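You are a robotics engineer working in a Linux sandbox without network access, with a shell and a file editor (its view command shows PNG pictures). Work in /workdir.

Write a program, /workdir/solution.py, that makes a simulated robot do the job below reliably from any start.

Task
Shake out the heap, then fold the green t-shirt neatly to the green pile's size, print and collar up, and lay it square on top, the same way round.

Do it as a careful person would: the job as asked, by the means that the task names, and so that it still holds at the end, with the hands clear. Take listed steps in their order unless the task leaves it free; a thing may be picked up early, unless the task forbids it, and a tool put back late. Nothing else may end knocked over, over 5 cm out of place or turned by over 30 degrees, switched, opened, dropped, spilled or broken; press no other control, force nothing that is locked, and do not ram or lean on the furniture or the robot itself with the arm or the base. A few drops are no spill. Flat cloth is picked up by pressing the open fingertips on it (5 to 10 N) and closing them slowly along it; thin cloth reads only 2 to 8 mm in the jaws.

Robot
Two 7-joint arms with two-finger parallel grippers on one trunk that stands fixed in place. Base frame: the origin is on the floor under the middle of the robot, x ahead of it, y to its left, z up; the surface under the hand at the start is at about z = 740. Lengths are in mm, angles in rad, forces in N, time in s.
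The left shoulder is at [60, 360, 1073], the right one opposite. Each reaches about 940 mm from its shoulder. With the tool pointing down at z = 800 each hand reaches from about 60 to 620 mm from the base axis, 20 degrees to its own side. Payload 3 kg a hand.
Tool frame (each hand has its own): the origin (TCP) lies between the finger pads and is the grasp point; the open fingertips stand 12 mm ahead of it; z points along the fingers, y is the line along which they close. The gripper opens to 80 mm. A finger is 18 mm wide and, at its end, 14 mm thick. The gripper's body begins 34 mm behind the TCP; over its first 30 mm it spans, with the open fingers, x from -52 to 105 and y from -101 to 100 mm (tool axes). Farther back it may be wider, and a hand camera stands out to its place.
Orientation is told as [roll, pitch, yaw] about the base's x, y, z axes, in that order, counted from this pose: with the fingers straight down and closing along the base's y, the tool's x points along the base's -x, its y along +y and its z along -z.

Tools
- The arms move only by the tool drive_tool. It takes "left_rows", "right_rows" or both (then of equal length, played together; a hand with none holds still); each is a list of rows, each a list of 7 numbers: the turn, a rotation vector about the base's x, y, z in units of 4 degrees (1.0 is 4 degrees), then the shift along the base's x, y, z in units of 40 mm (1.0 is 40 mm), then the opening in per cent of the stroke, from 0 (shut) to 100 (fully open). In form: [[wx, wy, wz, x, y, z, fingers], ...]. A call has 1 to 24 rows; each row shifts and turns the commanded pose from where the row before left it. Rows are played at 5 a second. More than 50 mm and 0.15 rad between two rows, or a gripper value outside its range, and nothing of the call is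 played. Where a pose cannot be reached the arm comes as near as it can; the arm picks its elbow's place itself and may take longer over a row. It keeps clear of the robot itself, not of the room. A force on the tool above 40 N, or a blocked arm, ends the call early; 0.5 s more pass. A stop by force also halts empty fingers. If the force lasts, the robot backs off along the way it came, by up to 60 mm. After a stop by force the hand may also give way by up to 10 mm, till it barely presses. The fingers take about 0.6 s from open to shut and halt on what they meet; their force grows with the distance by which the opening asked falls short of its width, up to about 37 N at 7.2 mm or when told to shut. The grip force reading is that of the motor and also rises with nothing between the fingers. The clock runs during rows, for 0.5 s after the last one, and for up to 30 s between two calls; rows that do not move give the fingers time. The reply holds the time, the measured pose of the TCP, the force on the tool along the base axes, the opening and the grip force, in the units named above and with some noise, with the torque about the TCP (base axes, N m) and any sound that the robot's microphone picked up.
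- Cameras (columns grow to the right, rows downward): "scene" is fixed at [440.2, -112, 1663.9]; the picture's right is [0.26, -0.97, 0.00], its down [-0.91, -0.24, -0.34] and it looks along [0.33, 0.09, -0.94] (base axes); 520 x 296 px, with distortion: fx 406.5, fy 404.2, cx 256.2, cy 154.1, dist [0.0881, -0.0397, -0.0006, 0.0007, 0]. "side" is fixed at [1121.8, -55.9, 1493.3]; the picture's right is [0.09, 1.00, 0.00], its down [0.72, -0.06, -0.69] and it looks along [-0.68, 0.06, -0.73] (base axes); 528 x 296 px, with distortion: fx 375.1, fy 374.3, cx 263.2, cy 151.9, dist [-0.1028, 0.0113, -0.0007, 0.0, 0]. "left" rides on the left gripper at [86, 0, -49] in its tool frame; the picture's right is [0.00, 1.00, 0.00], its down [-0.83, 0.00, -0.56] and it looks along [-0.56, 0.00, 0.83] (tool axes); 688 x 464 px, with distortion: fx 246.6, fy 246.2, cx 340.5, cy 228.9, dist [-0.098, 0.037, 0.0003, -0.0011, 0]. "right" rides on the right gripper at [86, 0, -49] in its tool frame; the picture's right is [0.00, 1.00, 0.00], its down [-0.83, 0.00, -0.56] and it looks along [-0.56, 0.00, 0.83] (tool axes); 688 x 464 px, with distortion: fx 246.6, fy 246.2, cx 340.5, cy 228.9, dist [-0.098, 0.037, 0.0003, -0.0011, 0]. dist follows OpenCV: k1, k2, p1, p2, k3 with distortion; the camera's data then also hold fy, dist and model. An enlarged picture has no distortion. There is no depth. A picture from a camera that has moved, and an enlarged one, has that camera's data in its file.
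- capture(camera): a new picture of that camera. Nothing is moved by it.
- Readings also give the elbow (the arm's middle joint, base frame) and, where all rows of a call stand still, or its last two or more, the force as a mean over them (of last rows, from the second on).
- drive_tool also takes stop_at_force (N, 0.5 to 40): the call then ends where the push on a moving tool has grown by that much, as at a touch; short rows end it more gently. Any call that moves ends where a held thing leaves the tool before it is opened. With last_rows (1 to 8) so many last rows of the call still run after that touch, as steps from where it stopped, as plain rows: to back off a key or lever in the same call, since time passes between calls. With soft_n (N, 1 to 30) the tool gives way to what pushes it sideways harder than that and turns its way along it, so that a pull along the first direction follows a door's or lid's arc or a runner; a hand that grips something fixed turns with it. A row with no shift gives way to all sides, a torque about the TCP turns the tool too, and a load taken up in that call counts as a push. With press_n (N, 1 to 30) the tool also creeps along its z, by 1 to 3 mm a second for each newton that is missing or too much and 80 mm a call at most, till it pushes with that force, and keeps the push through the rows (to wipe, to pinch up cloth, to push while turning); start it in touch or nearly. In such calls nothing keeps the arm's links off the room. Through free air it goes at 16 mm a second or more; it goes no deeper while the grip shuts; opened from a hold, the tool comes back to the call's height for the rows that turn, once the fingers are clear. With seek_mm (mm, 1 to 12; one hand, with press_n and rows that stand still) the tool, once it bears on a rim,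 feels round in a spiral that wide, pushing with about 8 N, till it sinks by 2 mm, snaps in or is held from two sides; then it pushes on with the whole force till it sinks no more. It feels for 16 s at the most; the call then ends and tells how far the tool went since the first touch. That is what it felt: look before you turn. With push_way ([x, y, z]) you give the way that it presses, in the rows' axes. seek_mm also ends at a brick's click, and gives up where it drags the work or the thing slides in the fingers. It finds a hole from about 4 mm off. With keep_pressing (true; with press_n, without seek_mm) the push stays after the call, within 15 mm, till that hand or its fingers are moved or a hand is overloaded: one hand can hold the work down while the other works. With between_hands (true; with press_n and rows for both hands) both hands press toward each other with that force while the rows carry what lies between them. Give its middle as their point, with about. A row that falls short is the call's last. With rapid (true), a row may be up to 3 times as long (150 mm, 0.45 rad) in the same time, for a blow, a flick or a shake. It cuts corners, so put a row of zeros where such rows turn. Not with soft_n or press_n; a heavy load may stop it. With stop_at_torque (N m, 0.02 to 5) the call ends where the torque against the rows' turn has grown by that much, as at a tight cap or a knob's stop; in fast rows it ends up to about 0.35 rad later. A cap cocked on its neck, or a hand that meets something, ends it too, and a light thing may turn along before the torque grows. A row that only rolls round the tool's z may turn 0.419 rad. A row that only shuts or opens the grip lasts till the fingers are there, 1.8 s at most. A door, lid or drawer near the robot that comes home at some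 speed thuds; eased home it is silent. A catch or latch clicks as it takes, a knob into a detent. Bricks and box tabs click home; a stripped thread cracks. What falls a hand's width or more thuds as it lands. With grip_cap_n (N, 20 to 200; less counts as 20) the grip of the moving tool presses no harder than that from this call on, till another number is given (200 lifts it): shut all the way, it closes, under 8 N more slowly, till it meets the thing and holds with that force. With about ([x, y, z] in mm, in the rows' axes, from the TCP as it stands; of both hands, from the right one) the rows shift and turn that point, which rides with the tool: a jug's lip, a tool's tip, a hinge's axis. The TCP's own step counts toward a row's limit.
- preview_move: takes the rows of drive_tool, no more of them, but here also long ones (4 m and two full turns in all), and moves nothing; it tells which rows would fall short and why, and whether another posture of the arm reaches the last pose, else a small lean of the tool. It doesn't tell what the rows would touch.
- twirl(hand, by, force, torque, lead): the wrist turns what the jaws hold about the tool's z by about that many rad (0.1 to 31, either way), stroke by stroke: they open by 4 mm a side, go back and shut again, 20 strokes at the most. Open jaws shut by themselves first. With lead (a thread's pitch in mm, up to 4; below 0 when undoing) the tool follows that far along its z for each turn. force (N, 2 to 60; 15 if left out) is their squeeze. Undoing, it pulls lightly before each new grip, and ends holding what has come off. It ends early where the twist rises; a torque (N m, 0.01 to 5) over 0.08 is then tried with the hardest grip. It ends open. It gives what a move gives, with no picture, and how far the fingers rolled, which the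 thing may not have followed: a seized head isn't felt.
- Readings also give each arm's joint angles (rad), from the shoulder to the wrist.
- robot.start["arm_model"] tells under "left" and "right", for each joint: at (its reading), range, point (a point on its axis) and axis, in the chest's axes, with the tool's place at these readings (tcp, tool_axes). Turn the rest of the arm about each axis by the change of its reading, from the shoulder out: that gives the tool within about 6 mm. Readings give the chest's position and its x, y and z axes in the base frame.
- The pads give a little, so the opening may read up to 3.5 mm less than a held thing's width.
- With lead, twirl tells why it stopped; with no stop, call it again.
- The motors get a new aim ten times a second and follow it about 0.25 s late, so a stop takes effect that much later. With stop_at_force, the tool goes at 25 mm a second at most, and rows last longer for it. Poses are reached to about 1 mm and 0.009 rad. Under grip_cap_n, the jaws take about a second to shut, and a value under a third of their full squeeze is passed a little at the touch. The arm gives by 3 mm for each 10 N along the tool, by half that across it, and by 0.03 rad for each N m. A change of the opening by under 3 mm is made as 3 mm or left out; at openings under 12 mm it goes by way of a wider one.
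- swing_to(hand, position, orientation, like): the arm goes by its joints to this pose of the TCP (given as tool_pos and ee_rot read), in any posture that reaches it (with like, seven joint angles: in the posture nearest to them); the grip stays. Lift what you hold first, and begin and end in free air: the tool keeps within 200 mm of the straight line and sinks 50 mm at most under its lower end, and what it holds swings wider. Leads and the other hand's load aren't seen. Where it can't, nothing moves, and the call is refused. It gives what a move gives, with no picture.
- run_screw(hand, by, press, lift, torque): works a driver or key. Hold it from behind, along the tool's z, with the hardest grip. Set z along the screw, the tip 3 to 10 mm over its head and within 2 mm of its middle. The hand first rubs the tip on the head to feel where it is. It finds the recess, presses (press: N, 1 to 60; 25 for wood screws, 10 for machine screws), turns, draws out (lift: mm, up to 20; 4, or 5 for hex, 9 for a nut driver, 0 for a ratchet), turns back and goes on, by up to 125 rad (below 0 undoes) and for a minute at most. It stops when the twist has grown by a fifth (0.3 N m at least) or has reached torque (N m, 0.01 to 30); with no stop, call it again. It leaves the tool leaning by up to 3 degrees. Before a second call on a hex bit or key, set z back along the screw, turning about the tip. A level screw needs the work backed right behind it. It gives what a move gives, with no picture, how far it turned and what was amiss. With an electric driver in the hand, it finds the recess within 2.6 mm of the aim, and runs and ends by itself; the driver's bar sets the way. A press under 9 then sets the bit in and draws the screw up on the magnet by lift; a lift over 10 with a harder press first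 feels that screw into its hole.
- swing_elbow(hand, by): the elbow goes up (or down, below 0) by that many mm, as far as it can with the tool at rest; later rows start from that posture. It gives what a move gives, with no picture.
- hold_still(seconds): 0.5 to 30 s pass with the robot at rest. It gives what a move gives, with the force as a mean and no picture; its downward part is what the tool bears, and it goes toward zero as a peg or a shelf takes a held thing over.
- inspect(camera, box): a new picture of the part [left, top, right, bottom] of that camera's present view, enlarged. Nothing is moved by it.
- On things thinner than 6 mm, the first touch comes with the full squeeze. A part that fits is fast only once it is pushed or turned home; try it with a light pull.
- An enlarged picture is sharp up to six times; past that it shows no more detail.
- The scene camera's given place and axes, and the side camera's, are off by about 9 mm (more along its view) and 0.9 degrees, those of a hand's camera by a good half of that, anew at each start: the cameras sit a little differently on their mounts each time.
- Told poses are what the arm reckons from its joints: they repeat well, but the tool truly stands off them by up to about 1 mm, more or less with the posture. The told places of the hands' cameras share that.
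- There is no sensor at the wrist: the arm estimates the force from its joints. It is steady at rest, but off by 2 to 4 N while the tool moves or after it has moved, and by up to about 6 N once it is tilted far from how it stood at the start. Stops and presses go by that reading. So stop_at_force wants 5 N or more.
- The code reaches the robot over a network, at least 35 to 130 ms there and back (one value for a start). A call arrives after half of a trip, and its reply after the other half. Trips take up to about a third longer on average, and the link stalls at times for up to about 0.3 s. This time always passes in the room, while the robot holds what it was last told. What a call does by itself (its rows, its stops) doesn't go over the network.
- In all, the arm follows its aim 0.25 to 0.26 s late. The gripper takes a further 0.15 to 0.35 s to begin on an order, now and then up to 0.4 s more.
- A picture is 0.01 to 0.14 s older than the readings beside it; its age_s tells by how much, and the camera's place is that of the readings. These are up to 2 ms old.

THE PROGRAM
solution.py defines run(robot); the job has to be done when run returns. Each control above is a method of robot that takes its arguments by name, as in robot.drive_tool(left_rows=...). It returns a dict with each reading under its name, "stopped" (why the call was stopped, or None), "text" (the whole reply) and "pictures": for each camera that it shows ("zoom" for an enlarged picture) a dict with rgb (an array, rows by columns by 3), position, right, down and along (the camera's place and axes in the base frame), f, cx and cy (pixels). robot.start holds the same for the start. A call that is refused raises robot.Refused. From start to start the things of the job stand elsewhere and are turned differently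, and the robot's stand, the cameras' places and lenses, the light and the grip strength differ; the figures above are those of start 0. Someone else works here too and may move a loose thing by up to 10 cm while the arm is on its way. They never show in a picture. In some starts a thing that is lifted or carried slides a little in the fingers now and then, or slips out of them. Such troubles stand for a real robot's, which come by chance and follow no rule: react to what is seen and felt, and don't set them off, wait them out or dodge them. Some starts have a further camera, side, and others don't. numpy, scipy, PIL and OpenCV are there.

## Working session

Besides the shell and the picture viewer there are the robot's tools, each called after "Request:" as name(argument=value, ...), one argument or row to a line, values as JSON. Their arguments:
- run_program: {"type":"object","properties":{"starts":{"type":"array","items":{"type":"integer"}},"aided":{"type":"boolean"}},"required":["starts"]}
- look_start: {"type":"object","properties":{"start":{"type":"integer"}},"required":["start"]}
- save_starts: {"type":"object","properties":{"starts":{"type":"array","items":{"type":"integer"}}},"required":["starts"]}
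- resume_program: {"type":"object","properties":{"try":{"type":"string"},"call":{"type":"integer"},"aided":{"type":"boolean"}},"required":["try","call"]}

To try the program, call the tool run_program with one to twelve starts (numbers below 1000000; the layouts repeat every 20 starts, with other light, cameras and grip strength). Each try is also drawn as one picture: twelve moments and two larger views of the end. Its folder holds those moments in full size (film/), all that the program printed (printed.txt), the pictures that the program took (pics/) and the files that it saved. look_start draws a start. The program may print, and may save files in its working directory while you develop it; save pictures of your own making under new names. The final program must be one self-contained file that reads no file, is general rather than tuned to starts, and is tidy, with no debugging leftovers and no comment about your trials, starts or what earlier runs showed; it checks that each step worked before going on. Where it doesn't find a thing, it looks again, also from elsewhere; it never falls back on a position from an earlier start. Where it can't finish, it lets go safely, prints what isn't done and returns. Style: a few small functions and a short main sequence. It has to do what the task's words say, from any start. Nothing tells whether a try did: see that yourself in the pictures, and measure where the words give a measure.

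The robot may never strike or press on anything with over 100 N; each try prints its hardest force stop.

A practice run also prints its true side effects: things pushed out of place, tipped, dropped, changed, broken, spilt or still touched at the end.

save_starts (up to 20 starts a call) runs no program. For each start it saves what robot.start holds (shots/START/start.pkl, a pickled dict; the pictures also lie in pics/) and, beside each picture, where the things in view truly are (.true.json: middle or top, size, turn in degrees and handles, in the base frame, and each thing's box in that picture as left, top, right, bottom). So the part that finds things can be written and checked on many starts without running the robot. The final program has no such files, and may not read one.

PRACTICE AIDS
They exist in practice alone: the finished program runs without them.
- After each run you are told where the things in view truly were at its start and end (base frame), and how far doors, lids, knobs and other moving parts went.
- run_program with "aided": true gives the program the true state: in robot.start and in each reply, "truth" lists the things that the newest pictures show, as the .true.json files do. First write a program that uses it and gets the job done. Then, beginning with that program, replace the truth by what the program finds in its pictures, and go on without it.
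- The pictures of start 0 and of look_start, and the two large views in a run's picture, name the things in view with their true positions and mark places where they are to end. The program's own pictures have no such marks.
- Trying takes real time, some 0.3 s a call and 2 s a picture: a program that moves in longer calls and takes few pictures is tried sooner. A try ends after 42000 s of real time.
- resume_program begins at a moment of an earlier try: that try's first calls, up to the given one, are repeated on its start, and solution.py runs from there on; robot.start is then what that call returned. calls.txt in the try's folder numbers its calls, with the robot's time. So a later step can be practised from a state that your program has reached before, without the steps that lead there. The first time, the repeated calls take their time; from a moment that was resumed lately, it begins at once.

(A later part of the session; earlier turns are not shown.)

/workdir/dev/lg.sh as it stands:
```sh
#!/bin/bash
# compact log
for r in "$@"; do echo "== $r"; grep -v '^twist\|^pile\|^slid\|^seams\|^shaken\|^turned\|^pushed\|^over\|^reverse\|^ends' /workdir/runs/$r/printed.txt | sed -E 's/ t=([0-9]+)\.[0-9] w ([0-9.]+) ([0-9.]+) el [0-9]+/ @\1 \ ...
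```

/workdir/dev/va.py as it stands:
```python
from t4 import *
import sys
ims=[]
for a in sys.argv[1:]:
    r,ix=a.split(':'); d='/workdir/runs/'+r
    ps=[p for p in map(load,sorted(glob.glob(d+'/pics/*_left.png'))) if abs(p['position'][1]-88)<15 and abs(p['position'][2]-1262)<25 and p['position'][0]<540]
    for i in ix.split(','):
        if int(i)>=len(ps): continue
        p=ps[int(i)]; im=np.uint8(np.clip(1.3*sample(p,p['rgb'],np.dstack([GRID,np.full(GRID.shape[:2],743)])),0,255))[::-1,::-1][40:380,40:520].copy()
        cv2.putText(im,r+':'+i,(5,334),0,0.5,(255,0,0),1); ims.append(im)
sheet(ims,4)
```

```bash
cd /workdir; dev/lg.sh $(ls runs | grep ^045) | grep -v '^diag\|^flat \[\|^halved\|^tip\|^ *$' | cut -c1-125
```

```text
== 045_start28
hang 753.0 @57 80.1,4.2 T [583 -104 873] [675 -33 1090] [611 -70 1604] [705 -108 970] neck [587 -89 1297]
area 188319 True @83 79.9,4.2
spread [[582.0, -51.0], [837.0, -360.0]] @88 79.9,80.1
flat @109 1.8,2.9 T [481 96 548] [509 -320 554] [804 -400 743] [785 32 741] neck [857 -153 780]
top [-26. -0. 1. 807.] reach [176. -186. 144. -129.]
folded @206 79.4,79.6 T [607 413 787] [663 422 790] [541 367 780] [646 356 787] neck [627 492 781]
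fold: FAULT
anywhere [518. 187.] @213 79.4,79.6
 MISS left [3. -20. 100.] [590. 250. 1220.]
 MISS right [-183. 517. -56.] [700. -330. 1150.]
fold: stopped in row 2 (left hand): the arm was blocked (arm near the other arm); the commanded pose is now the measured one
 MISS left [0. 0. -12.] [597. 230. 1408.]
fold: the t-shirt does not hang from the hand
Not done: the t-shirt does not lie neatly folded on the pile.
put down @258 79.4,80.1
end @317 80.1,79.6
== 045_start29
hang 771.0 @55 79.6,3.2 T [605 -56 862] [716 -119 1084] [611 -72 1608] [737 -98 968] neck [604 -130 1294]
area 227048 True @80 79.9,3.2
spread [[566.0, -88.0], [846.0, -377.0]] @85 79.9,80.1
FAULT
fold: the right hand has lost the cloth
put down @123 79.7,79.9
anywhere [641. -268.] @125 79.7,79.9
hang 660.0 @145 79.7,7.0 T [637 19 1175] [540 -47 962] [683 2 1079] [602 -68 1591] neck [712 -106 1421]
put @157 79.7,40.3
hang 730.0 @185 79.7,4.1 T [637 -93 1286] [636 -74 1639] [701 -85 1068] [694 -167 904] neck [653 -36 941]
area 173657 False @215 80.1,4.1
hang 729.0 @230 80.1,4.1 T [642 -2 1285] [635 -73 1639] [700 -83 1072] [657 -194 897] neck [634 -78 936]
area 193659 False @257 79.7,4.1
hang 737.0 @271 79.7,4.1 T [624 12 1290] [636 -73 1638] [695 -82 1068] [664 -151 892] neck [617 -56 932]
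put @283 79.7,40.0
hang 748.0 @310 79.7,3.7 T [622 -63 975] [667 -128 874] [624 -147 1145] [693 -59 1412] neck [627 -121 1527]
area 154955 False @337 79.7,3.7
hang 768.0 @352 79.7,3.7 T [590 -20 976] [682 -20 867] [707 -82 1142] [671 -101 1408] neck [687 -71 1523]
area 173628 False @378 80.1,3.7
hang 765.0 @392 80.1,3.6 T [574 -77 972] [653 -56 862] [694 -108 1140] [680 -87 1405] neck [688 -79 1521]
put @404 80.1,39.6
hang 749.0 @435 80.1,3.7 T [600 -98 1221] [621 -45 1596] [699 -79 1071] [609 -28 887] neck [674 -115 953]
area 196180 False @464 80.1,3.7
hang 759.0 @479 80.1,3.7 T [574 -86 1221] [619 -44 1595] [689 -45 1065] [597 -12 891] neck [695 -71 950]
fold: stopped in row 1 (left hand): the force on the tool passed its limit at 40 N (the readings are from after the stop); th
hang 756.0 @504 80.1,3.6 T [571 -102 1226] [620 -48 1592] [675 -47 1063] [589 -39 892] neck [656 -56 951]
area 228207 False @532 80.1,3.4
hang 727.0 @550 80.1,3.2 T [643 -16 1222] [625 -40 1599] [704 -30 1062] [547 -108 892] neck [713 -59 947]
area 179884 False @578 79.9,3.2
hang 730.0 @595 79.9,3.1 T [635 -17 1224] [623 -43 1593] [704 -46 1059] [542 -53 889] neck [714 -60 946]
area 212949 False @625 80.1,3.1
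hang 764.0 @644 80.1,3.1 T [651 -57 1222] [613 -48 1595] [656 -29 1057] [598 20 884] neck [680 -115 940]
put @655 80.1,40.0
hang 749.0 @682 80.1,4.1 T [619 -41 1089] [731 -149 861] [671 -27 919] [629 -71 1607] neck [737 -90 1248]
area 106239 False @712 80.1,3.7
hang 769.0 @726 80.1,3.7 T [610 -57 1086] [625 -107 845] [710 -24 915] [629 -70 1608] neck [703 -101 1236]
area 233235 False @753 80.1,3.6
hang 760.0 @767 80.1,3.6 T [743 -116 1095] [558 -111 853] [633 6 906] [629 -71 1608] neck [694 -65 1238]
put @778 80.1,40.5
hang 783.0 @805 80.1,4.1 T [615 -126 833] [732 -25 1076] [642 -87 1631] [644 -181 921] neck [695 -49 1255]
area 214282 False @835 80.1,3.9
hang 830.0 @851 80.1,3.9 T [594 3 823] [703 -36 1068] [644 -87 1630] [635 -163 916] neck [713 -40 1259]
area 231176 True @877 80.1,3.7
spread [[549.0, -90.0], [803.0, -404.0]] @881 80.1,79.7
flat @911 4.8,4.2 T [477 102 548] [464 -363 555] [810 -385 745] [783 92 741] neck [854 -143 785]
top [-35. 4. 1. 807.] reach [167. -186. 148. -134.]
folded @1012 80.1,80.1 T [583 442 780] [630 437 780] [539 371 780] [629 347 798] neck [617 480 781]
end @1068 80.1,80.1
== 045_start30
hang 753.0 @57 79.9,4.1 T [576 -87 864] [695 -97 1081] [603 -75 1602] [687 -123 966] neck [582 -65 1295]
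area 206818 True @85 79.9,3.8
spread [[580.0, -63.0], [853.0, -357.0]] @90 79.9,79.9
FAULT
fold: the left hand has lost the cloth
 MISS left [0. -0. -37.] [503. 63. 1565.]
hang 760.0 @126 79.7,3.5 T [644 -73 857] [713 -24 1026] [684 -101 1502] [566 -66 1061] neck [622 -129 1424]
area 167462 False @153 79.9,3.5
hang 778.0 @166 79.9,3.5 T [603 -45 850] [720 -71 1018] [688 -75 1500] [561 -108 1058] neck [636 -138 1425]
area 152612 False @196 79.9,3.5
hang 780.0 @214 79.9,3.5 T [610 -39 849] [707 -16 1020] [692 -72 1499] [560 -112 1057] neck [636 -139 1425]
area 206518 False @244 79.9,3.5
hang 772.0 @258 79.9,3.5 T [725 -85 850] [681 -178 1024] [674 -47 1500] [597 -100 1050] neck [618 -150 1422]
put @271 79.9,40.5
hang 764.0 @302 79.9,4.9 T [643 -68 1622] [585 -36 1173] [653 -133 842] [646 -32 1083] neck [600 -179 937]
area 176758 False @328 79.9,4.3
hang 765.0 @342 79.9,4.6 T [638 -70 1623] [564 -128 1176] [698 -133 840] [610 -82 1079] neck [620 -75 925]
fold: stopped in row 7 (right hand): the held thing left the tool; the commanded pose is now the measured one
put down @380 79.9,79.9
anywhere [694. -273.] @382 79.9,79.9
 MISS right [2. 1. 11.] [694. -273. 760.]
hang 667.0 @404 79.9,6.8 T [588 -34 940] [635 -82 947] [578 -14 1312] [593 -105 1323] neck [605 -67 1606]
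put @416 79.9,40.5
hang 766.0 @444 79.9,3.8 T [618 -71 1610] [635 -33 1188] [598 9 871] [571 -27 1101] neck [683 -121 953]
area 196050 False @473 79.9,3.5
hang 774.0 @487 79.9,3.2 T [617 -72 1611] [685 -31 1184] [696 -36 846] [683 -95 1087] neck [618 -129 941]
area 222474 False @517 79.9,3.0
hang 763.0 @531 79.9,3.0 T [617 -72 1611] [701 -54 1179] [712 -68 849] [664 -95 1086] neck [585 -154 944]
put @544 79.9,39.7
hang 780.0 @576 79.9,3.2 T [565 -106 833] [688 -90 1069] [634 -82 1622] [681 -116 932] neck [600 -180 1280]
area 214088 False @604 79.9,3.2
hang 814.0 @621 79.9,3.0 T [609 11 827] [568 -67 1066] [634 -83 1623] [592 -115 932] neck [709 -118 1271]
area 226256 True @652 79.9,3.0
spread [[574.0, -93.0], [831.0, -409.0]] @657 79.9,79.9
flat @682 3.5,3.5 T [495 91 563] [463 -344 568] [790 -399 742] [806 69 741] neck [844 -139 781]
top [-33. 8. 3. 807.] reach [184. -188. 151. -167.]
folded @777 79.9,79.7 T [602 433 781] [662 442 781] [535 370 780] [644 350 794] neck [625 487 781]
fold: the t-shirt does not lie neatly on the pile
Not done: the t-shirt does not lie neatly folded on the pile.
end @893 79.9,79.9
== 045_start32
hang 748.0 @58 80.1,3.1 T [575 -100 866] [693 -100 1079] [611 -71 1606] [708 -109 963] neck [587 -90 1292]
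area 189767 True @83 80.1,3.1
spread [[572.0, -54.0], [838.0, -354.0]] @88 80.1,80.1
FAULT
fold: the left hand has lost the cloth
 MISS left [-1. 1. -40.] [503. 62. 1567.]
 MISS right [-1. -0. -17.] [504. -338. 1567.]
anywhere [550. -275.] @112 80.1,79.8
hang 689.0 @129 80.1,3.9 T [665 -115 943] [641 -96 1073] [595 -115 1411] [667 -26 1135] neck [683 -111 1495]
put @143 80.1,40.3
hang 774.0 @169 80.1,3.1 T [621 -61 1598] [682 -48 1214] [595 -49 857] [624 -140 1136] neck [667 -24 907]
area 167109 False @196 80.1,3.1
hang 773.0 @210 80.1,2.8 T [623 -61 1599] [581 -30 1199] [526 -88 862] [667 -129 1067] neck [706 -44 903]
area 199974 False @240 80.1,2.8
hang 774.0 @258 80.1,2.8 T [625 -63 1600] [724 -62 1213] [596 32 863] [680 -125 1066] neck [690 -64 902]
put @271 80.1,39.8
hang 779.0 @299 80.1,2.5 T [719 -120 837] [604 -28 1064] [606 -79 1620] [582 -75 909] neck [682 -36 1251]
area 194844 False @326 80.1,2.5
hang 772.0 @340 80.1,2.5 T [722 -125 824] [708 -75 1059] [606 -79 1620] [615 -46 907] neck [598 7 1247]
area 220979 True @366 80.1,2.5
spread [[504.0, -73.0], [784.0, -363.0]] @370 80.1,79.5
flat @392 2.2,2.8 T [474 113 549] [473 -340 553] [768 -387 754] [793 93 741] neck [863 -144 798]
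top [-31. 4. 2. 807.] reach [168. -177. 144. -130.]
folded @488 79.8,80.1 T [603 422 781] [650 437 781] [537 361 780] [653 349 791] neck [620 486 781]
end @539 80.1,80.1
```

```bash
cd /workdir; ls runs | tail -4; grep '^pile\|^turned\|^pushed\|^top\|^flat \[\|^halved \[\|^Not\|^return' runs/045_start30/printed.txt | tail -18 | cut -c1-100; grep -B6 -A2 'stopped in row 1 (left' runs/045_start29/printed.txt | cut -c1-170; cd dev; python3 vf.py 045_start29 045_start30 045_start32; cp v.png v1.png; python3 va.py 045_start29:1,2,5,6,9,10,11,12 045_start30:1,3,4,5,6,7 045_start32:2,3; python3 -c "
import cv2,numpy as np
a,b=cv2.imread('v1.png'),cv2.imread('v.png'); cv2.imwrite('v.png',cv2.resize(np.vstack([a,b]),None,fx=0.8,fy=0.8,interpolation=cv2.INTER_AREA))"
```

```text
045_start28
045_start29
045_start30
045_start32
pile [592. 322.  78.] off [-153.   58.   67.]
pile [592. 321.  78.] off [-152.   58.   67.]
flat [ 785. -139.    3.] [ 243. -218.  188.]
flat [ 771. -144.    3.] [ 242. -218.  165.]
pile [592. 321.  77.] off [-153.   58.   67.]
halved [ 701. -197.   13.] [ 217.  137. -144.]
halved [ 687. -203.   12.] [ 213.  136. -143.]
top [-33.   8.   3. 807.] reach [ 184. -188.  151. -167.]
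Not done: the t-shirt does not lie neatly folded on the pile.
pile [592. 322.  78.] off [-152.   58.   67.]
turned t=812.3 w 0.0 0.0 el 308
pile [698. 308.  52.] off [-47.  45.  41.]
turned t=838.3 w 0.0 0.0 el 297
pile [701. 293.  38.] off [-43.  29.  28.]
turned t=864.2 w 0.0 0.0 el 285
pile [697. 279.  32.] off [-48.  16.  22.]
pushed t=884.1 w 79.9 79.9 el 293
pile [728. 284.  28.] off [-17.  21.  17.]
diag t=455.8 w 5.1 3.7 el 356
area 196180 False t=464.9 w 80.1 3.7 el 282
twist 0.68 t=474.3 w 80.1 3.7 el 344
hang 759.0 t=479.5 w 80.1 3.7 el 341
   T [ 574  -86 1221] [ 619  -44 1595] [ 689  -45 1065] [597 -12 891] neck [695 -71 950] open 0.08 top 1626.0 mid [ 643  -77 1198]
tip [ 546. -108.] -73 t=485.6 w 80.1 3.6 el 308
fold: stopped in row 1 (left hand): the force on the tool passed its limit at 40 N (the readings are from after the stop); the commanded pose is now the measured one
twist 0.29 t=500.4 w 80.1 3.6 el 344
hang 756.0 t=504.8 w 80.1 3.6 el 342
```

```bash
cd /workdir; ls; ls dev runs | head -150; wc -l src/*.py; cat dev/mk.sh
```

```text
dev
pics
runs
shots
solution.py
src
src_035
src_039
src_044
start0
dev:
base.py
chain.py
e1.py
e10.py
e11.py
e12.py
e2.py
e3.py
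e4.py
e5.py
e6.py
e7.py
e8.py
e9.py
f1.py
f2.py
fake.py
g.py
geo.py
homes.npy
hooks.py
kin.py
lg.sh
m.py
m_left.png
m_right.png
m_scene.png
m_side.png
mk.sh
mont.py
o.png
p0.py
p1.py
p2.py
q1.py
q10.py
q2.py
q3.py
q4.py
q5.py
q6.py
q7.py
q8.py
q9.py
s.py
seg.py
show.py
t1.py
t10.py
t11.py
t12.py
t13.py
t2.py
t20.py
t21.py
t3.py
t4.py
t5.py
t6.py
t7.py
t8.py
t9.py
v.png
v1.png
v2.png
va.py
vf.py
vo.py
vs.py
vz.py
z.py

runs:
002_start1
003_start1
004_start1
004_start2
004_start4
004_start7
005_start0
005_start1
005_start10
005_start11
005_start14
005_start16
005_start2
005_start3
005_start4
005_start5
005_start7
005_start9
006_start2
007_start0
008_start0
009_start2
010_start2
011_start2
012_start2
013_start2
014_start2
015_start10
015_start14
015_start8
016_start0
016_start1
016_start2
016_start3
017_start11
017_start14
017_start18
017_start5
018_start11
018_start2
019_start11
020_start11
021_start2
022_start0
022_start11
022_start4
022_start5
023_start0
023_start11
023_start4
023_start5
024_start11
025_start11
026_start11
027_start11
028_start0
028_start1
028_start2
028_start3
029_start11
029_start13
029_start18
029_start5
030_start0
030_start11
030_start4
030_start5
031_start0
031_start1
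031_start2
031_start3
032_start0
032_start1
032_start18
033_start0
033_start1
  150 src/a_vision.py
  179 src/b_motion.py
  419 src/c_steps.py
  748 total
#!/bin/bash
# build solution.py from dev parts
cd /workdir; cat "$@" > solution.py
```

```bash
cd /workdir; cat src/a_vision.py
```

```text
"""Shake out a heaped t-shirt, fold it and lay it square on its pile."""
from itertools import zip_longest

import cv2
import numpy as np
from scipy import ndimage, optimize
from scipy.spatial.transform import Rotation as Rot, Slerp

HANDS = ("left", "right")
SHOULDER = {"left": np.array([60, 360, 1073]), "right": np.array([60, -360, 1073])}
TABLE, PILE_TOP, WALL = 740.0, 777.0, 540.0
CELL, ORIGIN = 2.0, np.array([330.0, -560.0])   # the top-down map: mm a cell, and its corner
GRID = ORIGIN + CELL * np.stack(np.mgrid[:410, :560], -1)


class Trouble(Exception):
    """A step did not work out."""


class Missed(Trouble):
    """A pinch took no cloth."""


# ---------------------------------------------------------------- seeing

def way(angle):
    return np.array([np.cos(np.radians(angle)), np.sin(np.radians(angle))])


def bearing(vector):
    return np.degrees(np.arctan2(vector[1], vector[0]))


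def on(pose, ahead, left):
    """The table point that lies so far ahead and to the left of a pose (x, y, heading)."""
    return pose[:2] + np.multiply.outer(ahead, way(pose[2])) + np.multiply.outer(left, way(pose[2] + 90))


def within(pose, points):
    """How far ahead and to the left of a pose these table points lie."""
    return (points - pose[:2]) @ way(pose[2]), (points - pose[:2]) @ way(pose[2] + 90)


def sample(picture, image, points):
    """What an image that belongs to this picture shows at these base-frame points."""
    d = points - picture["position"]
    depth = np.maximum(d @ picture["along"], 1)
    x, y = d @ picture["right"] / depth, d @ picture["down"] / depth
    k1, k2, p1, p2, k3 = picture["dist"]
    r2 = x * x + y * y
    gain = 1 + r2 * (k1 + r2 * (k2 + r2 * k3))
    u = picture["f"] * (x * gain + 2 * p1 * x * y + p2 * (r2 + 2 * x * x)) + picture["cx"]
    v = picture["fy"] * (y * gain + 2 * p2 * x * y + p1 * (r2 + 2 * y * y)) + picture["cy"]
    return cv2.remap(np.float32(image), np.float32(np.where(r2 < 3.5, u, -9)), np.float32(v), cv2.INTER_LINEAR)


def tints(picture):
    """How much greener and how much yellower than the table each pixel is."""
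    red, green, blue = np.moveaxis(np.log(cv2.GaussianBlur(np.float32(picture["rgb"]), (0, 0), 0.7) + 8), 2, 0)
    table = np.dstack([GRID, np.full(GRID.shape[:2], TABLE)])[80:, 90:520:]
    seen = sample(picture, np.ones_like(red), table) > 0.99
    return [tint - np.percentile(sample(picture, tint, table)[seen], share)
            for tint, share in ((green - red, 15), (green - blue, 85))]


def from_above(picture, height):
    """Top-down maps of the cloth, of the print on it and of the print's yellow, for things at this height."""
    points = np.dstack([GRID, np.full(GRID.shape[:2], height)])
    greener, yellower = (sample(picture, tint, points) for tint in tints(picture))
    cloth = ndimage.binary_fill_holes(ndimage.binary_opening(greener > 0.27, iterations=2))
    return cloth, cloth & (greener < 0.27), ndimage.binary_opening(cloth & (yellower > 0.25), iterations=2)


def print_pose(picture, height, near):
    """The middle of the printed glass's yellow bowl and the way to the collar, or None where they don't show."""
    _, ink, yellow = from_above(picture, height)
    bowl = GRID[largest(yellow & (np.linalg.norm(GRID - near, axis=2) < 220))]
    if len(bowl) * CELL ** 2 < 1200:
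        return None
    middle, marks = bowl.mean(0), GRID[ink]

    def words(heading):
        ahead, left = within(np.r_[middle, heading], marks)
        return marks[(abs(ahead + 120) < 16) & (abs(left) < 90)]

    found = max(map(words, range(0, 360, 2)), key=len)
    if len(found) * CELL ** 2 < 500:
        return None
    across = np.linalg.eigh(np.cov(found.T))[1][:, 0]
    return np.r_[middle, bearing(across * np.sign(across @ (middle - found.mean(0))))]


def largest(mask):
    labels, count = ndimage.label(mask)
    return labels == 1 + np.argmax(np.bincount(labels.ravel())[1:]) if count else mask


def outline(mask):
    """The edge of a mask's largest patch as table points 1 mm apart, running anticlockwise."""
    cells = max(cv2.findContours(np.uint8(mask), cv2.RETR_EXTERNAL, cv2.CHAIN_APPROX_NONE)[0], key=len)[:, 0]
    points = ndimage.gaussian_filter1d(ORIGIN + CELL * cells[:, ::-1], 1.5, axis=0, mode="wrap")
    run = np.r_[0, np.cumsum(np.linalg.norm(np.diff(points, axis=0), axis=1))]
    return np.column_stack([np.interp(np.arange(run[-1]), run, axis) for axis in points.T])


def shirt_outline(pictures, pile, height=TABLE + 3):
    """The outline of the cloth beside the pile, as far as all the pictures agree on it."""
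    def off_pile(points):
        ahead, left = within(pile, points)
        return (abs(ahead) > 200) | (abs(left) > 160)

    cloth = off_pile(GRID)
    for picture in pictures:
        eye = picture["position"]
        cloth &= from_above(picture, height)[0]
        cloth &= off_pile(eye[:2] + (GRID - eye[:2]) * (eye[2] - PILE_TOP) / (eye[2] - height))
    cloth = largest(ndimage.binary_opening(cloth, iterations=3))
    if cloth.sum() * CELL ** 2 < 16000:
        raise Trouble("the t-shirt is not in sight")
    return outline(cloth)


def best_tip(edge, merit):
    """The point of an outline that is best by this merit and by how pointed it is, and the way into the cloth."""
    inward = (np.roll(edge, 50, 0) + np.roll(edge, -50, 0)) / 2 - edge
    best = np.argmax(merit + 2 * np.linalg.norm(inward, axis=1))
    return edge[best], bearing(inward[best])


def lowest_hanging(picture, hand):
    """The height of the lower end of the cloth that hangs from a hand."""
    height, aside = np.mgrid[TABLE + 10:1150:CELL, -250:250:CELL]
    plane = np.dstack([on(np.r_[hand[:2], bearing(hand - picture["position"])], 0, aside), height])
    cloth = ndimage.binary_opening(sample(picture, tints(picture)[0], plane) > 0.27, iterations=3)
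    if not cloth.any():
        raise Trouble("the t-shirt does not hang from the hand")
    return height[cloth].min()


def shoulders(edge):
    """The left and right shoulder on the outline of a t-shirt whose collar's notch faces the robot, or None."""
    hull = np.sort(cv2.convexHull(np.float32(edge), returnPoints=False)[:, 0])
    for first, second in zip(hull, np.r_[hull[1:], hull[0] + len(edge)]):
        span = edge.take(range(first, second + 1), 0, mode="wrap")
        along, depth = within(np.r_[span[0], bearing(span[-1] - span[0])], span)
        if 115 < along[-1] < 180 and 10 < depth.max() < 45 and 0.25 < along[depth.argmax()] / along[-1] < 0.75:
            left, right = edge.take([first - 140, second + 140], 0, mode="wrap")
            if -80 < bearing(right - left) < -25 and left[0] > 500 and right[0] < 910:
                return left, right
    return None
```

```bash
cd /workdir; cat src/b_motion.py
```

```text
# ---------------------------------------------------------------- moving

def tool(turn=0.0, lean=0.0, toward=0.0):
    """Fingers down and closing along the heading turn + 90, then leaning toward a heading (degrees)."""
    return Rot.from_euler("ZYZ", [toward, -lean, turn - toward], degrees=True) * Rot.from_euler("y", np.pi)


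def at(point, height):
    return np.array([point[0], point[1], height], float)


class Arms:
    """The robot with its latest readings, moved along waypoints of (place, orientation, opening)."""

    def __init__(self, robot):
        self.robot, self.now = robot, dict(robot.start)
        self.opening = {hand: self.width(hand) * (self.width(hand) > 15) for hand in HANDS}

    def place(self, hand):
        return np.array(self.now[hand + "_tool_pos"], float)

    def width(self, hand):
        return self.now[hand + "_width"]

    def state(self, hand):
        return self.place(hand), Rot.from_euler("xyz", self.now[hand + "_ee_rot"]) * tool(), self.opening[hand]

    def picture(self, hand):
        self.now.update(self.robot.capture(camera=hand))
        return self.now["pictures"][hand]

    def move(self, routes, speed=350, rest=0, **options):
        """Play one list of waypoints a hand, together. What a waypoint leaves out or gives as None stays."""
        keys = {hand: [self.state(hand)] for hand in routes}
        for hand, route in routes.items():
            for waypoint in route:
                keys[hand].append([old if new is None else new for old, new in zip_longest(keys[hand][-1], waypoint)])
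        lengths = np.max([[max(np.linalg.norm(b[0] - a[0]), 330 * (b[1] * a[1].inv()).magnitude(), 0.001)
                           for a, b in zip(key, key[1:])] for key in keys.values()], 0)
        marks = np.r_[0, np.cumsum(lengths)]
        steps = np.ones(int(np.ceil(marks[-1] / (speed / 5))))
        if speed > 150 and len(steps) > 2:
            steps = np.r_[0.5, steps[1:], 0.5]
        times = np.r_[0, np.cumsum(steps) / steps.sum(), [1] * rest].clip(0, 1) * marks[-1]
        rows = {}
        for hand, key in keys.items():
            places, turns, openings = zip(*key)
            turns = Slerp(marks, Rot.concatenate(turns))(times)
            rows[hand] = np.column_stack([
                (turns[1:] * turns[:-1].inv()).as_rotvec(degrees=True) / 4,
                np.diff([np.interp(times, marks, axis) for axis in np.transpose(places)]).T / 40,
                np.minimum(100, np.take(openings, np.searchsorted(marks, times[1:])) / 0.8)])
            self.opening[hand] = openings[-1]
        if max(np.linalg.norm(row.reshape(2, 3) / [[2.13], [1.245]], axis=1).max()
               for part in rows.values() for row in part[:, :6]) > 1:
            options["rapid"] = True
        for first in range(0, len(times) - 1, 24):
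            self.drive(**{hand + "_rows": part[first:first + 24].tolist() for hand, part in rows.items()}, **options)

    def drive(self, **arguments):
        try:
            self.now.update(self.robot.drive_tool(**arguments))
        except self.robot.Refused as refusal:
            raise Trouble(refusal) from refusal
        if self.now["stopped"]:
            raise Trouble(self.now["stopped"])

    def rise(self, hands, by, **options):
        self.move({hand: [(self.place(hand) + [0, 0, by],)] for hand in hands}, **options)


def in_reach(hand, point, orientations):
    """The first of these orientations in which the arm reaches the point, or else the one that comes nearest."""
    def stretch(orientation):
        fingers = orientation.apply([0, 0, 1])
        flange = point - 213 * fingers - SHOULDER[hand]
        return np.hypot(flange @ fingers, np.linalg.norm(np.cross(flange, fingers)) - 88)

    return min(orientations, key=lambda orientation: max(stretch(orientation), 705))


def level(turn):
    """Orientations near a turn in which both fingertips stand at the same height, the most upright first."""
    return [tool(turn + off, lean, turn + off) for off in (0, 10, -10, 20, -20, 30, -30)
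            for lean in (0, 5, -5, 10, -10, 15, -15, 20, -20, -25, -30)]


def press(arms, hands, force, **options):
    """Creep down until each hand bears on what lies under it."""
    for _ in range(3):
        arms.move({hand: [()] for hand in hands}, rest=2, press_n=force, **options)
        if min(arms.now[hand + "_contact_force"][2] for hand in hands) > 0.65 * force:
            return


def pinch(arms, spots, force=7, surface=TABLE):
    """Press open fingers on the cloth and shut them. Spots: hand -> (table point, orientations, opening)."""
    arms.move({hand: [(at(point, surface + 110), in_reach(hand, at(point, surface + 15), orientations), opening),
                      (at(point, surface + 55),)] for hand, (point, orientations, opening) in spots.items()})
    arms.move({hand: [(at(spot[0], surface + 20),)] for hand, spot in spots.items()}, speed=90)
    press(arms, spots, force)
    arms.move({hand: [(None, None, 0)] for hand in spots}, press_n=force)
    if not all(holds(arms, hand) for hand in spots):
        raise Missed("a pinch took no cloth")


def holds(arms, hand):
    return 1 < arms.width(hand) < 20 and arms.opening[hand] == 0


def check_hold(arms, hands):
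    for hand in hands:
        if not holds(arms, hand):
            raise Trouble(f"the {hand} hand has lost the cloth")


def let_go(arms, hands=HANDS, opening=40):
    """Open the hands and draw them back along their fingers and up."""
    arms.move({hand: [(None, None, opening)] for hand in hands})
    backs = {hand: arms.place(hand) - arms.state(hand)[1].apply([0, 0, 40]) for hand in hands}
    arms.move({hand: [(back,), (back + [0, 0, 60],)] for hand, back in backs.items()}, speed=250)


def grasp(take, arms, *arguments):
    """Do a step that looks and pinches, and do it again where the jaws stay empty."""
    for _ in range(2):
        try:
            return take(arms, *arguments)
        except Missed:
            let_go(arms)
    return take(arms, *arguments)


def twist(arms, wanted=0.0):
    """Twist the raised left upper arm so that its elbow will miss the wall: turn the hand low, turn it back high."""
    high, low = at((590, 220), 1220), at((790, 200), 910)
    for _ in range(3):
        (first, _, third), here = arms.now["left_joint angles"][:3], arms.state("left")
        swing = np.clip(50 * (wanted - first + third), -65, 65)
        if abs(swing) < 9:
            return
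        arms.move({"left": [(high, tool(-50 - swing)), (low, tool(-50 - swing, 12)), (low, tool(-50 + swing, 12)),
                            (high, tool(-50 + swing)), here]}, speed=650)
        note(arms, f"twist {first - third:.2f}")  # DEV


def look(arms, hand, y):
    """A picture of the table from high above this y, with the other hand out of the way."""
    sides = {"left": max(y + 380, 220), "right": min(y - 380, -220), hand: y}
    arms.move({each: [(at((590, sides[each]), 1220), tool(0, -5), 80)] for each in HANDS}, speed=500, rest=1)
    return arms.picture(hand)


def look_twice(arms, hand, y):
    """Pictures from the near and the far side, in which the errors of the camera's mount are opposite."""
    near, side = look(arms, hand, y), (1 if hand == "right" else -1)
    halfway, start = (at((650, y), 1210), tool(90 * side)), arms.state(hand)
    arms.move({hand: [halfway, (at((700, y), 1190), tool(180, 15))]}, speed=700, rest=1)
    far = arms.picture(hand)
    arms.move({hand: [halfway, start]}, speed=700)
    return [near, far]


def half_span(arms):
    return np.linalg.norm(arms.place("left") - arms.place("right")) / 2


def carry(arms, pose, half, path, turn=-90, cant=0, **options):
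    """Move both hands, half to each side of a pose's middle line, along (ahead, height, lean) waypoints."""
    def waypoint(hand, aside, ahead, height, lean):
        point = at(on(pose, ahead, aside), height)
        return point, in_reach(hand, point, [tool(pose[2] + turn, lean + more, pose[2]) * Rot.from_euler(
            "y", -cant, degrees=True) for more in sorted(range(-65, 66, 5), key=abs)])

    arms.move({hand: [waypoint(hand, aside, *step) for step in path] for hand, aside in zip(HANDS, (half, -half))},
              **options)
    check_hold(arms, HANDS)
```

```bash
cd /workdir; cat src/c_steps.py
```

```text
# ---------------------------------------------------------------- the pile

LEFT_HALF = np.array([780.0, 300.0, 0.0])      # the middle of the table's left half, where the pile is looked for
ASIDE = np.array([590.0, 319.0, 80.0])         # the pile's pose where it leaves room and both hands reach all over it
BARE = np.array([-38.0, 0.0, 0.0, PILE_TOP])   # the print on the bare pile: ahead, left, turn and height


class Pile:
    """The pile's pose at first and now, and where on it the uppermost print lies."""

    def __init__(self):
        self.home, self.pose, self.top = None, LEFT_HALF, BARE

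    def look(self, arms, height):
        """The pose of the uppermost print, and the pictures that show it."""
        for y in (min(self.pose[1], 300), 170):
            pictures = look_twice(arms, "left", y)
            glasses = [print_pose(picture, height, self.pose[:2]) for picture in pictures]
            if all(glass is not None for glass in glasses):
                return np.mean(glasses, 0), pictures
        raise Trouble("the print on top of the pile is not in sight")

    def find(self, arms):
        glass = self.look(arms, self.top[3])[0] - [0, 0, self.top[2]]
        self.pose = np.r_[on(glass, -self.top[0], -self.top[1]), glass[2]]
        self.home = self.pose if self.home is None else self.home
        print("pile", np.round(self.pose), "off", np.round(self.pose - self.home))  # DEV

    def is_near(self, pose, distance, angle):
        return np.linalg.norm(self.pose[:2] - pose[:2]) < distance and abs(self.pose[2] - pose[2]) < angle


def course(start, goal):
    """Poses of the pile on its way to a goal, clear of the wall."""
    path = np.linspace(start, goal, 13)[1:]
    path[:-1, 1] = np.minimum(path[:-1, 1], [WALL - 25 - abs(way(turn)) @ [143, 186] for turn in path[:-1, 2]])
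    return path


def slide_pile(arms, pile, goal):
    """Press on the bare pile with both hands and slide it to a pose."""
    def hands(poses, height):
        return {hand: [(at(on(pose, *spot), height), tool(pose[2] + turn, lean, 43), 0) for pose in poses]
                for hand, spot, turn, lean in (("left", (20, 45), -30, 10), ("right", (-145, -95), 0, 20))}

    twist(arms)
    arms.move(hands([pile.pose], PILE_TOP + 110))
    arms.move(hands([pile.pose], PILE_TOP + 25), speed=150)
    press(arms, HANDS, 6, push_way=[0, 0, -1])
    press(arms, HANDS, 10, push_way=[0, 0, -1])
    height = np.mean([arms.place(hand)[2] for hand in HANDS])
    arms.move(hands(course(pile.pose, goal), height), speed=100, press_n=10, push_way=[0, 0, -1])
    pile.pose = goal
    note(arms, "slid")  # DEV
    arms.rise(HANDS, 90)


def set_pile_aside(arms, pile):
    """See to it that the bare pile stands at its place for the work."""
    for _ in range(4):
        pile.find(arms)
        if pile.is_near(ASIDE, 16, 5):
            return
        slide_pile(arms, pile, ASIDE - [7, 2, -1])
    raise Trouble("the pile does not slide to its place")


def turn_pile(arms, pile, goal):
    """Take the loaded pile between both hands by its near corners and turn it."""
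    def hands(poses, half, height=TABLE + 21):
        return {hand: [(at(on(pose, -158, side * half), height), tool(pose[2] + turn, lean, pose[2]), 0)
                       for pose in poses] for hand, side, turn, lean in (("left", 1, -90, 0), ("right", -1, 0, 20))}

    twist(arms, 1.2)
    arms.move({"left": [(at((640, 200), 950),)]})
    arms.move(hands([pile.pose], 174, TABLE + 130), speed=300)
    arms.move(hands([pile.pose], 174), speed=100)
    arms.move(hands([pile.pose], 155), speed=60)
    arms.move({hand: [()] for hand in HANDS}, rest=5, press_n=8, between_hands=True)
    arms.move(hands(course(pile.pose, goal), half_span(arms)), speed=80, press_n=8, between_hands=True)
    pile.pose = goal
    note(arms, "turned", "side")  # DEV
    arms.move(hands([goal], 168), speed=100)
    arms.rise(HANDS, 100)


def push_pile(arms, pile, goal):
    """Push the loaded pile ahead with the open fingers against its near edge."""
    def hand(poses, gap, height=TABLE + 21):
        return {"left": [(at(on(pose, -204 - gap, 35), height), tool(pose[2]), 80) for pose in poses]}

    twist(arms, 0.5)
    arms.move(hand([pile.pose], 22, TABLE + 130), speed=300)
    arms.move(hand([pile.pose], 22), speed=100)
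    arms.move(hand([pile.pose, *course(pile.pose, goal)], 0), speed=80)
    pile.pose = goal
    note(arms, "pushed")  # DEV
    arms.move(hand([goal], 25), speed=100)
    arms.rise(["left"], 150)


def return_pile(arms, pile):
    """Turn the pile back and push it to where it stood, until it is seen there."""
    goal = pile.home + [0, 0, 10]
    ready = np.r_[goal[:2] - 80 * way((goal[2] + 28) / 2), 28]
    pile.find(arms)
    for _ in range(4):
        if pile.is_near(pile.home, 30, 20):
            return
        askew = pile.pose[2] > 40 or abs(within(pile.pose, ready[:2])[1]) > 30
        if askew and on(pile.pose, -158, 174)[1] < WALL - 110:
            turn_pile(arms, pile, ready)
        elif within(pile.pose, goal[:2])[0] > 15:
            push_pile(arms, pile, goal)
        else:
            break
        pile.find(arms)
    if not pile.is_near(pile.home, 45, 27):
        raise Trouble("the pile stands off its place")


# ---------------------------------------------------------------- opening the heap

FLAT = np.array([0.0, -138.0, 0.0])   # the line along which the t-shirt is spread out


def take_tip(arms, pile, leftmost):
    """Lift the heap with the right hand by the tip that stands out most, or most to the left."""
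    edge = shirt_outline(look_twice(arms, "right", -220) + [arms.picture("left")], pile.pose, TABLE + 12)
    middle = edge.mean(0)
    tip, inward = best_tip(edge, edge[:, 1] if leftmost else np.linalg.norm(edge - middle, axis=1))
    turn = (inward + 20) % 360 - 110
    turn -= 180 * (turn > 160)
    note(arms, f"tip {np.round(tip)} {inward:.0f}", "side")  # DEV
    twist(arms)
    pinch(arms, {"right": (tip + (12 if leftmost else 3) * way(inward), level(turn), 46)})
    arms.move({"right": [(at(middle, 1050), tool(turn / 3))]})


def trail(arms):
    """Let the t-shirt hang from the right hand and drag its lowest end over the table; returns its length."""
    arms.move({"right": [(at((620, -80), 1620), tool(-20, 60, 25))],
               "left": [(at((620, 250), 960), tool(-80, 35, -60), 80)]}, rest=6)
    check_hold(arms, ["right"])
    ends = [lowest_hanging(arms.picture("left"), arms.place("right"))]
    arms.rise(["right"], 0)
    ends.append(lowest_hanging(arms.picture("left"), arms.place("right")))
    length = 1620 - np.mean(ends)
    note(arms, f"hang {length}", "side")  # DEV
    arms.move({"right": [(at((610, 70), TABLE + length + 30), tool(-20, 65, 35))],
               "left": [(at((560, 300), 1050), tool(-60))]}, speed=200, rest=1)
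    arms.move({"right": [(at((640, -170), TABLE + length - 50), tool(-50, 50, 15)),
                         (at((650, -480), TABLE + length - 260), tool(-80, 35, 0))],
               "left": [(), (at((560, 80), 1050), tool(-40))]}, speed=250, rest=2)
    return length


def draw_out(arms, pile, length, far):
    """Take the trailing corner with the left hand, draw the t-shirt out over the table, and see if it lies open."""
    edge = shirt_outline([arms.picture("left")], pile.pose, TABLE + 8)
    tip, inward = best_tip(edge, edge[:, 1])
    note(arms, f"tip {np.round(tip)} {inward:.0f}")  # DEV
    try:
        pinch(arms, {"left": (tip + 17 * way(inward), level(inward % 180 - 180), 56)})
    except Missed:
        return False
    arms.rise(["left"], 150)
    half = (length - 35) / 2
    line = np.array([0, 350 - half, 0])
    carry(arms, line, half, [(600, 1320, 25)], speed=300)
    note(arms, "diag", "side")  # DEV
    carry(arms, line, half, [(480, 1250, 10), (490, 1170, 10), (far - 125, 900, 20), (far, 830, 32)], speed=250)
    let_go(arms, ["left"])
    arms.move({"left": [(at((590, 60), 1220), tool(-20, -5), 80)]}, speed=450, rest=1)
    edge = shirt_outline([arms.picture("left")], pile.pose)
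    note(arms, f"area {cv2.contourArea(np.float32(edge)):.0f} {shoulders(edge) is not None}")  # DEV
    return cv2.contourArea(np.float32(edge)) > 160000 and shoulders(edge) is not None


def gather(arms):
    """Lift the t-shirt with the right hand alone, and make the left one ready."""
    let_go(arms, ["left"])
    arms.move({"left": [(), (at((590, 250), 1220), tool(0, -5), 80)],
               "right": [(at(arms.place("right"), 1150),), (at((700, -330), 1150), tool(0, 15))]})
    twist(arms)


def change_grip(arms, pile):
    """Lay the trailing t-shirt down and take it by its trailing end."""
    arms.move({"right": [(at((720, -350), arms.place("right")[2] - 130), tool(-50, 25)),
                         (at((860, -300), 810), tool(-20, 15))]}, speed=250)
    let_go(arms, ["right"])
    note(arms, "put", "side")  # DEV
    set_pile_aside(arms, pile)
    grasp(take_tip, arms, pile, True)


def spread(arms, pile):
    """Spread the t-shirt that the right hand holds, doubled along its diagonal, with its shoulders open."""
    tries = [940, 860, 940]
    for _ in range(12):
        length = trail(arms)
        if length < 690 or not tries:
            change_grip(arms, pile)
            tries = [860, 940]
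        elif draw_out(arms, pile, length, tries.pop(0)):
            return let_go(arms, ["right"])
        else:
            gather(arms)
    raise Trouble("the t-shirt does not open out")


def take_shoulders(arms, pile):
    """Pinch both shoulders of the t-shirt that lies with its collar toward the robot."""
    for y in (-200, -80):
        found = shoulders(shirt_outline([look(arms, "right", y)], pile.pose))
        note(arms, f"spread {np.round(found or 0).tolist()}", "side")  # DEV
        if found:
            turn = bearing(found[1] - found[0])
            twist(arms)
            return pinch(arms, {hand: (point + 8 * way(turn + 90), level(turn), 40)
                                for hand, point in zip(HANDS, found)})
    raise Trouble("the shoulders do not lie open")


def shake_out(arms):
    """Shake the t-shirt by its shoulders and draw it onto the table, collar ahead."""
    half = half_span(arms)
    arms.rise(HANDS, 200)
    carry(arms, FLAT, half, [(520, 1450, 25)])
    carry(arms, FLAT, half, [(520, 1380, 25), (520, 1470, 25)] * 2, speed=500)
    note(arms, "shaken")  # DEV
    carry(arms, FLAT, half, [(390, 1400, 10), (390, 1150, 5), (720, 900, 15), (885, 805, 28)], speed=250)
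    note(arms, "flat", "side")  # DEV
    let_go(arms)


# ---------------------------------------------------------------- folding

HALVED = np.array([558.0, -220.0, 12.0])   # the middle of the fold when the t-shirt is laid down doubled
BOWL_TO_FOLD, HALF_WIDTH = 142, 140


def lying_shirt(picture, pile, expected, height):
    """The pose of the print, which has to lie about as expected, and the outline as seen from it."""
    glass = print_pose(picture, height, expected[:2])
    if glass is None:
        raise Trouble("the print does not show")
    if np.linalg.norm(glass[:2] - expected[:2]) > 110 or abs(glass[2] - expected[2]) > 20:
        raise Trouble("the t-shirt lies askew")
    return glass, *within(glass, shirt_outline([picture], pile.pose, height))


def seam_spots(picture, pile):
    """Where the flat t-shirt's side seams cross the line at half its length."""
    glass, ahead, left = lying_shirt(picture, pile, FLAT + [765, 0, 0], TABLE + 3)
    line = left[abs(ahead + BOWL_TO_FOLD) < 20]
    if not len(line) or not 420 < np.ptp(line) < 540:
        raise Trouble("the t-shirt does not lie flat")
    print("flat", np.round(glass), np.round([line.max(), line.min(), ahead.max()]))  # DEV
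    return on(glass, -BOWL_TO_FOLD, np.array([line.max() - 10, line.min() + 10]))


def take_seams(arms, pile):
    left, right = np.mean([seam_spots(picture, pile) for picture in look_twice(arms, "right", FLAT[1])], 0)
    twist(arms)
    pinch(arms, {hand: (spot, level(bearing(right - left)), 40) for hand, spot in zip(HANDS, (left, right))})
    note(arms, "seams")  # DEV


def fold_in_half(arms):
    """Lift the t-shirt by both side seams at half its length and lay it down with the hem under the collar."""
    half = half_span(arms) + 8
    arms.rise(HANDS, 390, speed=300)
    carry(arms, HALVED, half, [(380, 1135, 40)], speed=230, rest=2)
    carry(arms, HALVED, half, [(362, 1075, 40), (60, 772, 5), (0, 762, 0)], speed=180)
    let_go(arms, opening=30)


def end_spots(picture, pile):
    """Two points on the line of the left side's fold: over the hem near the shoulder, and at the lower edge."""
    glass, ahead, left = lying_shirt(picture, pile, np.r_[on(HALVED, 140, 0), HALVED[2]], TABLE + 6)
    aside = left[np.argmax(np.where((left > 25) & (left < 125), ahead, 0))] + HALF_WIDTH - 70
    fold = ahead[abs(left - HALF_WIDTH) < 5].min(initial=0)
    print("halved", np.round(glass), np.round([ahead.max(), aside, fold]))  # DEV
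    if not 335 < ahead.max() - fold < 405:
        raise Trouble("the t-shirt does not lie doubled")
    return on(glass, fold + np.array([255, 14]), np.array([aside, HALF_WIDTH]))


def take_ends(arms, pile):
    top, fold = np.mean([end_spots(picture, pile) for picture in look_twice(arms, "right", -150)], 0)
    note(arms, "halved", "side")  # DEV
    twist(arms, 0.15)
    grip = [tool(bearing(top - fold), 20, bearing(top - fold))]
    pinch(arms, {"left": (top, grip, 60), "right": (fold, grip, 48)}, 10)
    note(arms, "ends")  # DEV


def fold_onto(arms, pile):
    """Lift the doubled t-shirt along its left third and lay it on the pile, with both sides turned under."""
    half = half_span(arms) + 2
    across = np.r_[on(pile.pose, half - 171, 0), pile.pose[2] - 90]
    arms.move({hand: [(arms.place(hand) + [-40, 0, 300],)] for hand in HANDS}, speed=250)
    carry(arms, across, half, [(-70, 1290, 0)], 90, 20, speed=250, rest=2)
    note(arms, "over", "side")  # DEV
    carry(arms, across, half, [(-60, 1275, 0), (-15, 1165, 5), (105, 1122, 14), (180, 1066, 20)], 90, 20, speed=180)
    note(arms, "reverse", "side")  # DEV
    carry(arms, across, half, [(95, 1000, 15), (-96, 822, 0), (-120, 806, -4)], 90, 15, speed=180)
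    let_go(arms, opening=24)


def pat(arms, pile):
    """Press the thick corner of the folded t-shirt flat."""
    corner = on(pile.pose, -145, -108)
    arms.move({"left": [(at((590, 300), 1200), tool(0, -5))]})
    arms.move({"right": [(at(corner, PILE_TOP + 115), tool(60, 20, 60), 24), (at(corner, PILE_TOP + 45),)]}, speed=200)
    press(arms, ["right"], 8)
    arms.rise(["right"], 90, speed=200)


def check_fold(arms, pile):
    """See that the print lies square in the middle of the pile and that nothing hangs over."""
    glass, pictures = pile.look(arms, PILE_TOP + 30)
    pile.top = np.r_[within(pile.pose, glass[:2]), glass[2] - pile.pose[2], PILE_TOP + 30]
    cloth = np.logical_and(*[from_above(picture, PILE_TOP + 10)[0] for picture in pictures])
    ahead, left = within(pile.pose, outline(largest(cloth)))
    print("top", np.round(pile.top), "reach", np.round([ahead.max(), ahead.min(), left.max(), left.min()]))  # DEV
    note(arms, "folded", "side", "scene")  # DEV
    if np.any(abs(pile.top[:3] - [-30, 2, 0]) > [22, 20, 8]) or abs(ahead).max() > 202 or abs(left).max() > 163:
        raise Trouble("the t-shirt does not lie neatly on the pile")


# ---------------------------------------------------------------- starting over

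def take_anywhere(arms, pile):
    """Pinch the t-shirt with the right hand, low on its own right half: on the table, or else on the pile."""
    picture = look(arms, "right", -150)
    try:
        edge = shirt_outline([picture], pile.pose)
    except Trouble:
        spot, surface = on(pile.pose, -145, 50), PILE_TOP + 15
    else:
        side = -1 if print_pose(picture, TABLE + 3, edge.mean(0)) is None else 1
        x, y = (edge + (np.roll(edge, -15, 0) - np.roll(edge, 15, 0)) @ [[0, 1.2], [-1.2, 0]]).T
        beyond = (np.hypot(x - 60, y + 360) - 780).clip(0) + (550 - x).clip(0) + (abs(y + 185) - 185).clip(0)
        best = np.argmax(side * y - x - 9 * beyond)
        spot, surface = np.array([x[best], y[best]]), TABLE
    note(arms, f"anywhere {np.round(spot)}")  # DEV
    pinch(arms, {"right": (spot, level(bearing(spot - SHOULDER["right"][:2])), 44)}, surface=surface)


def put_down(arms):
    """Lay the t-shirt, if a hand holds it, on the free part of the table, and take both hands away."""
    def away(hands):
        let_go(arms, hands)
        arms.move({hand: [(at((540, 250 if hand == "left" else -480), 1220), tool(0, -5), 80)] for hand in hands})

    keeper = next((hand for hand in HANDS if holds(arms, hand)), None)
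    away([hand for hand in HANDS if hand != keeper])
    if keeper:
        points = at(arms.place(keeper), 1250), at((640, -80), 1400), at((670, -220), 815)
        arms.move({keeper: [(point, in_reach(keeper, point, [
            tool(0, lean, bearing(point - SHOULDER[keeper])) for lean in range(10, 70, 5)])) for point in points]},
            speed=250)
        away([keeper])
        note(arms, "put down", "side")  # DEV


def take_up(arms, pile):
    """Get the t-shirt into the right hand from wherever a failed go has left it."""
    if not holds(arms, "right"):
        put_down(arms)
        grasp(take_anywhere, arms, pile)
    pile.top = BARE
    gather(arms)


# ---------------------------------------------------------------- the job

def fold(arms, pile, again):
    """One go at the t-shirt, from the heap to the top of the pile."""
    if again:
        take_up(arms, pile)
    else:
        grasp(take_tip, arms, pile, False)
    spread(arms, pile)
    grasp(take_shoulders, arms, pile)
    shake_out(arms)
    grasp(take_seams, arms, pile)
    fold_in_half(arms)
    set_pile_aside(arms, pile)
    grasp(take_ends, arms, pile)
    fold_onto(arms, pile)
    pat(arms, pile)
    check_fold(arms, pile)


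def succeeds(step, *arguments):
    try:
        step(*arguments)
    except Trouble as trouble:
        print(f"{step.__name__}: {trouble}")
        return False
    return True


def run(robot):
    arms, pile = Arms(robot), Pile()
    room = any(succeeds(set_pile_aside, arms, pile) for _ in range(2))
    if not (room and any(succeeds(fold, arms, pile, go > 0) for go in range(GOES))):
        print("Not done: the t-shirt does not lie neatly folded on the pile.")
        succeeds(put_down, arms)
    if pile.home is not None and not any(succeeds(return_pile, arms, pile) for _ in range(2)):
        print("Not done: the pile is not back in its place.")
        succeeds(put_down, arms)
    note(arms, "end", "side", "scene")  # DEV
```

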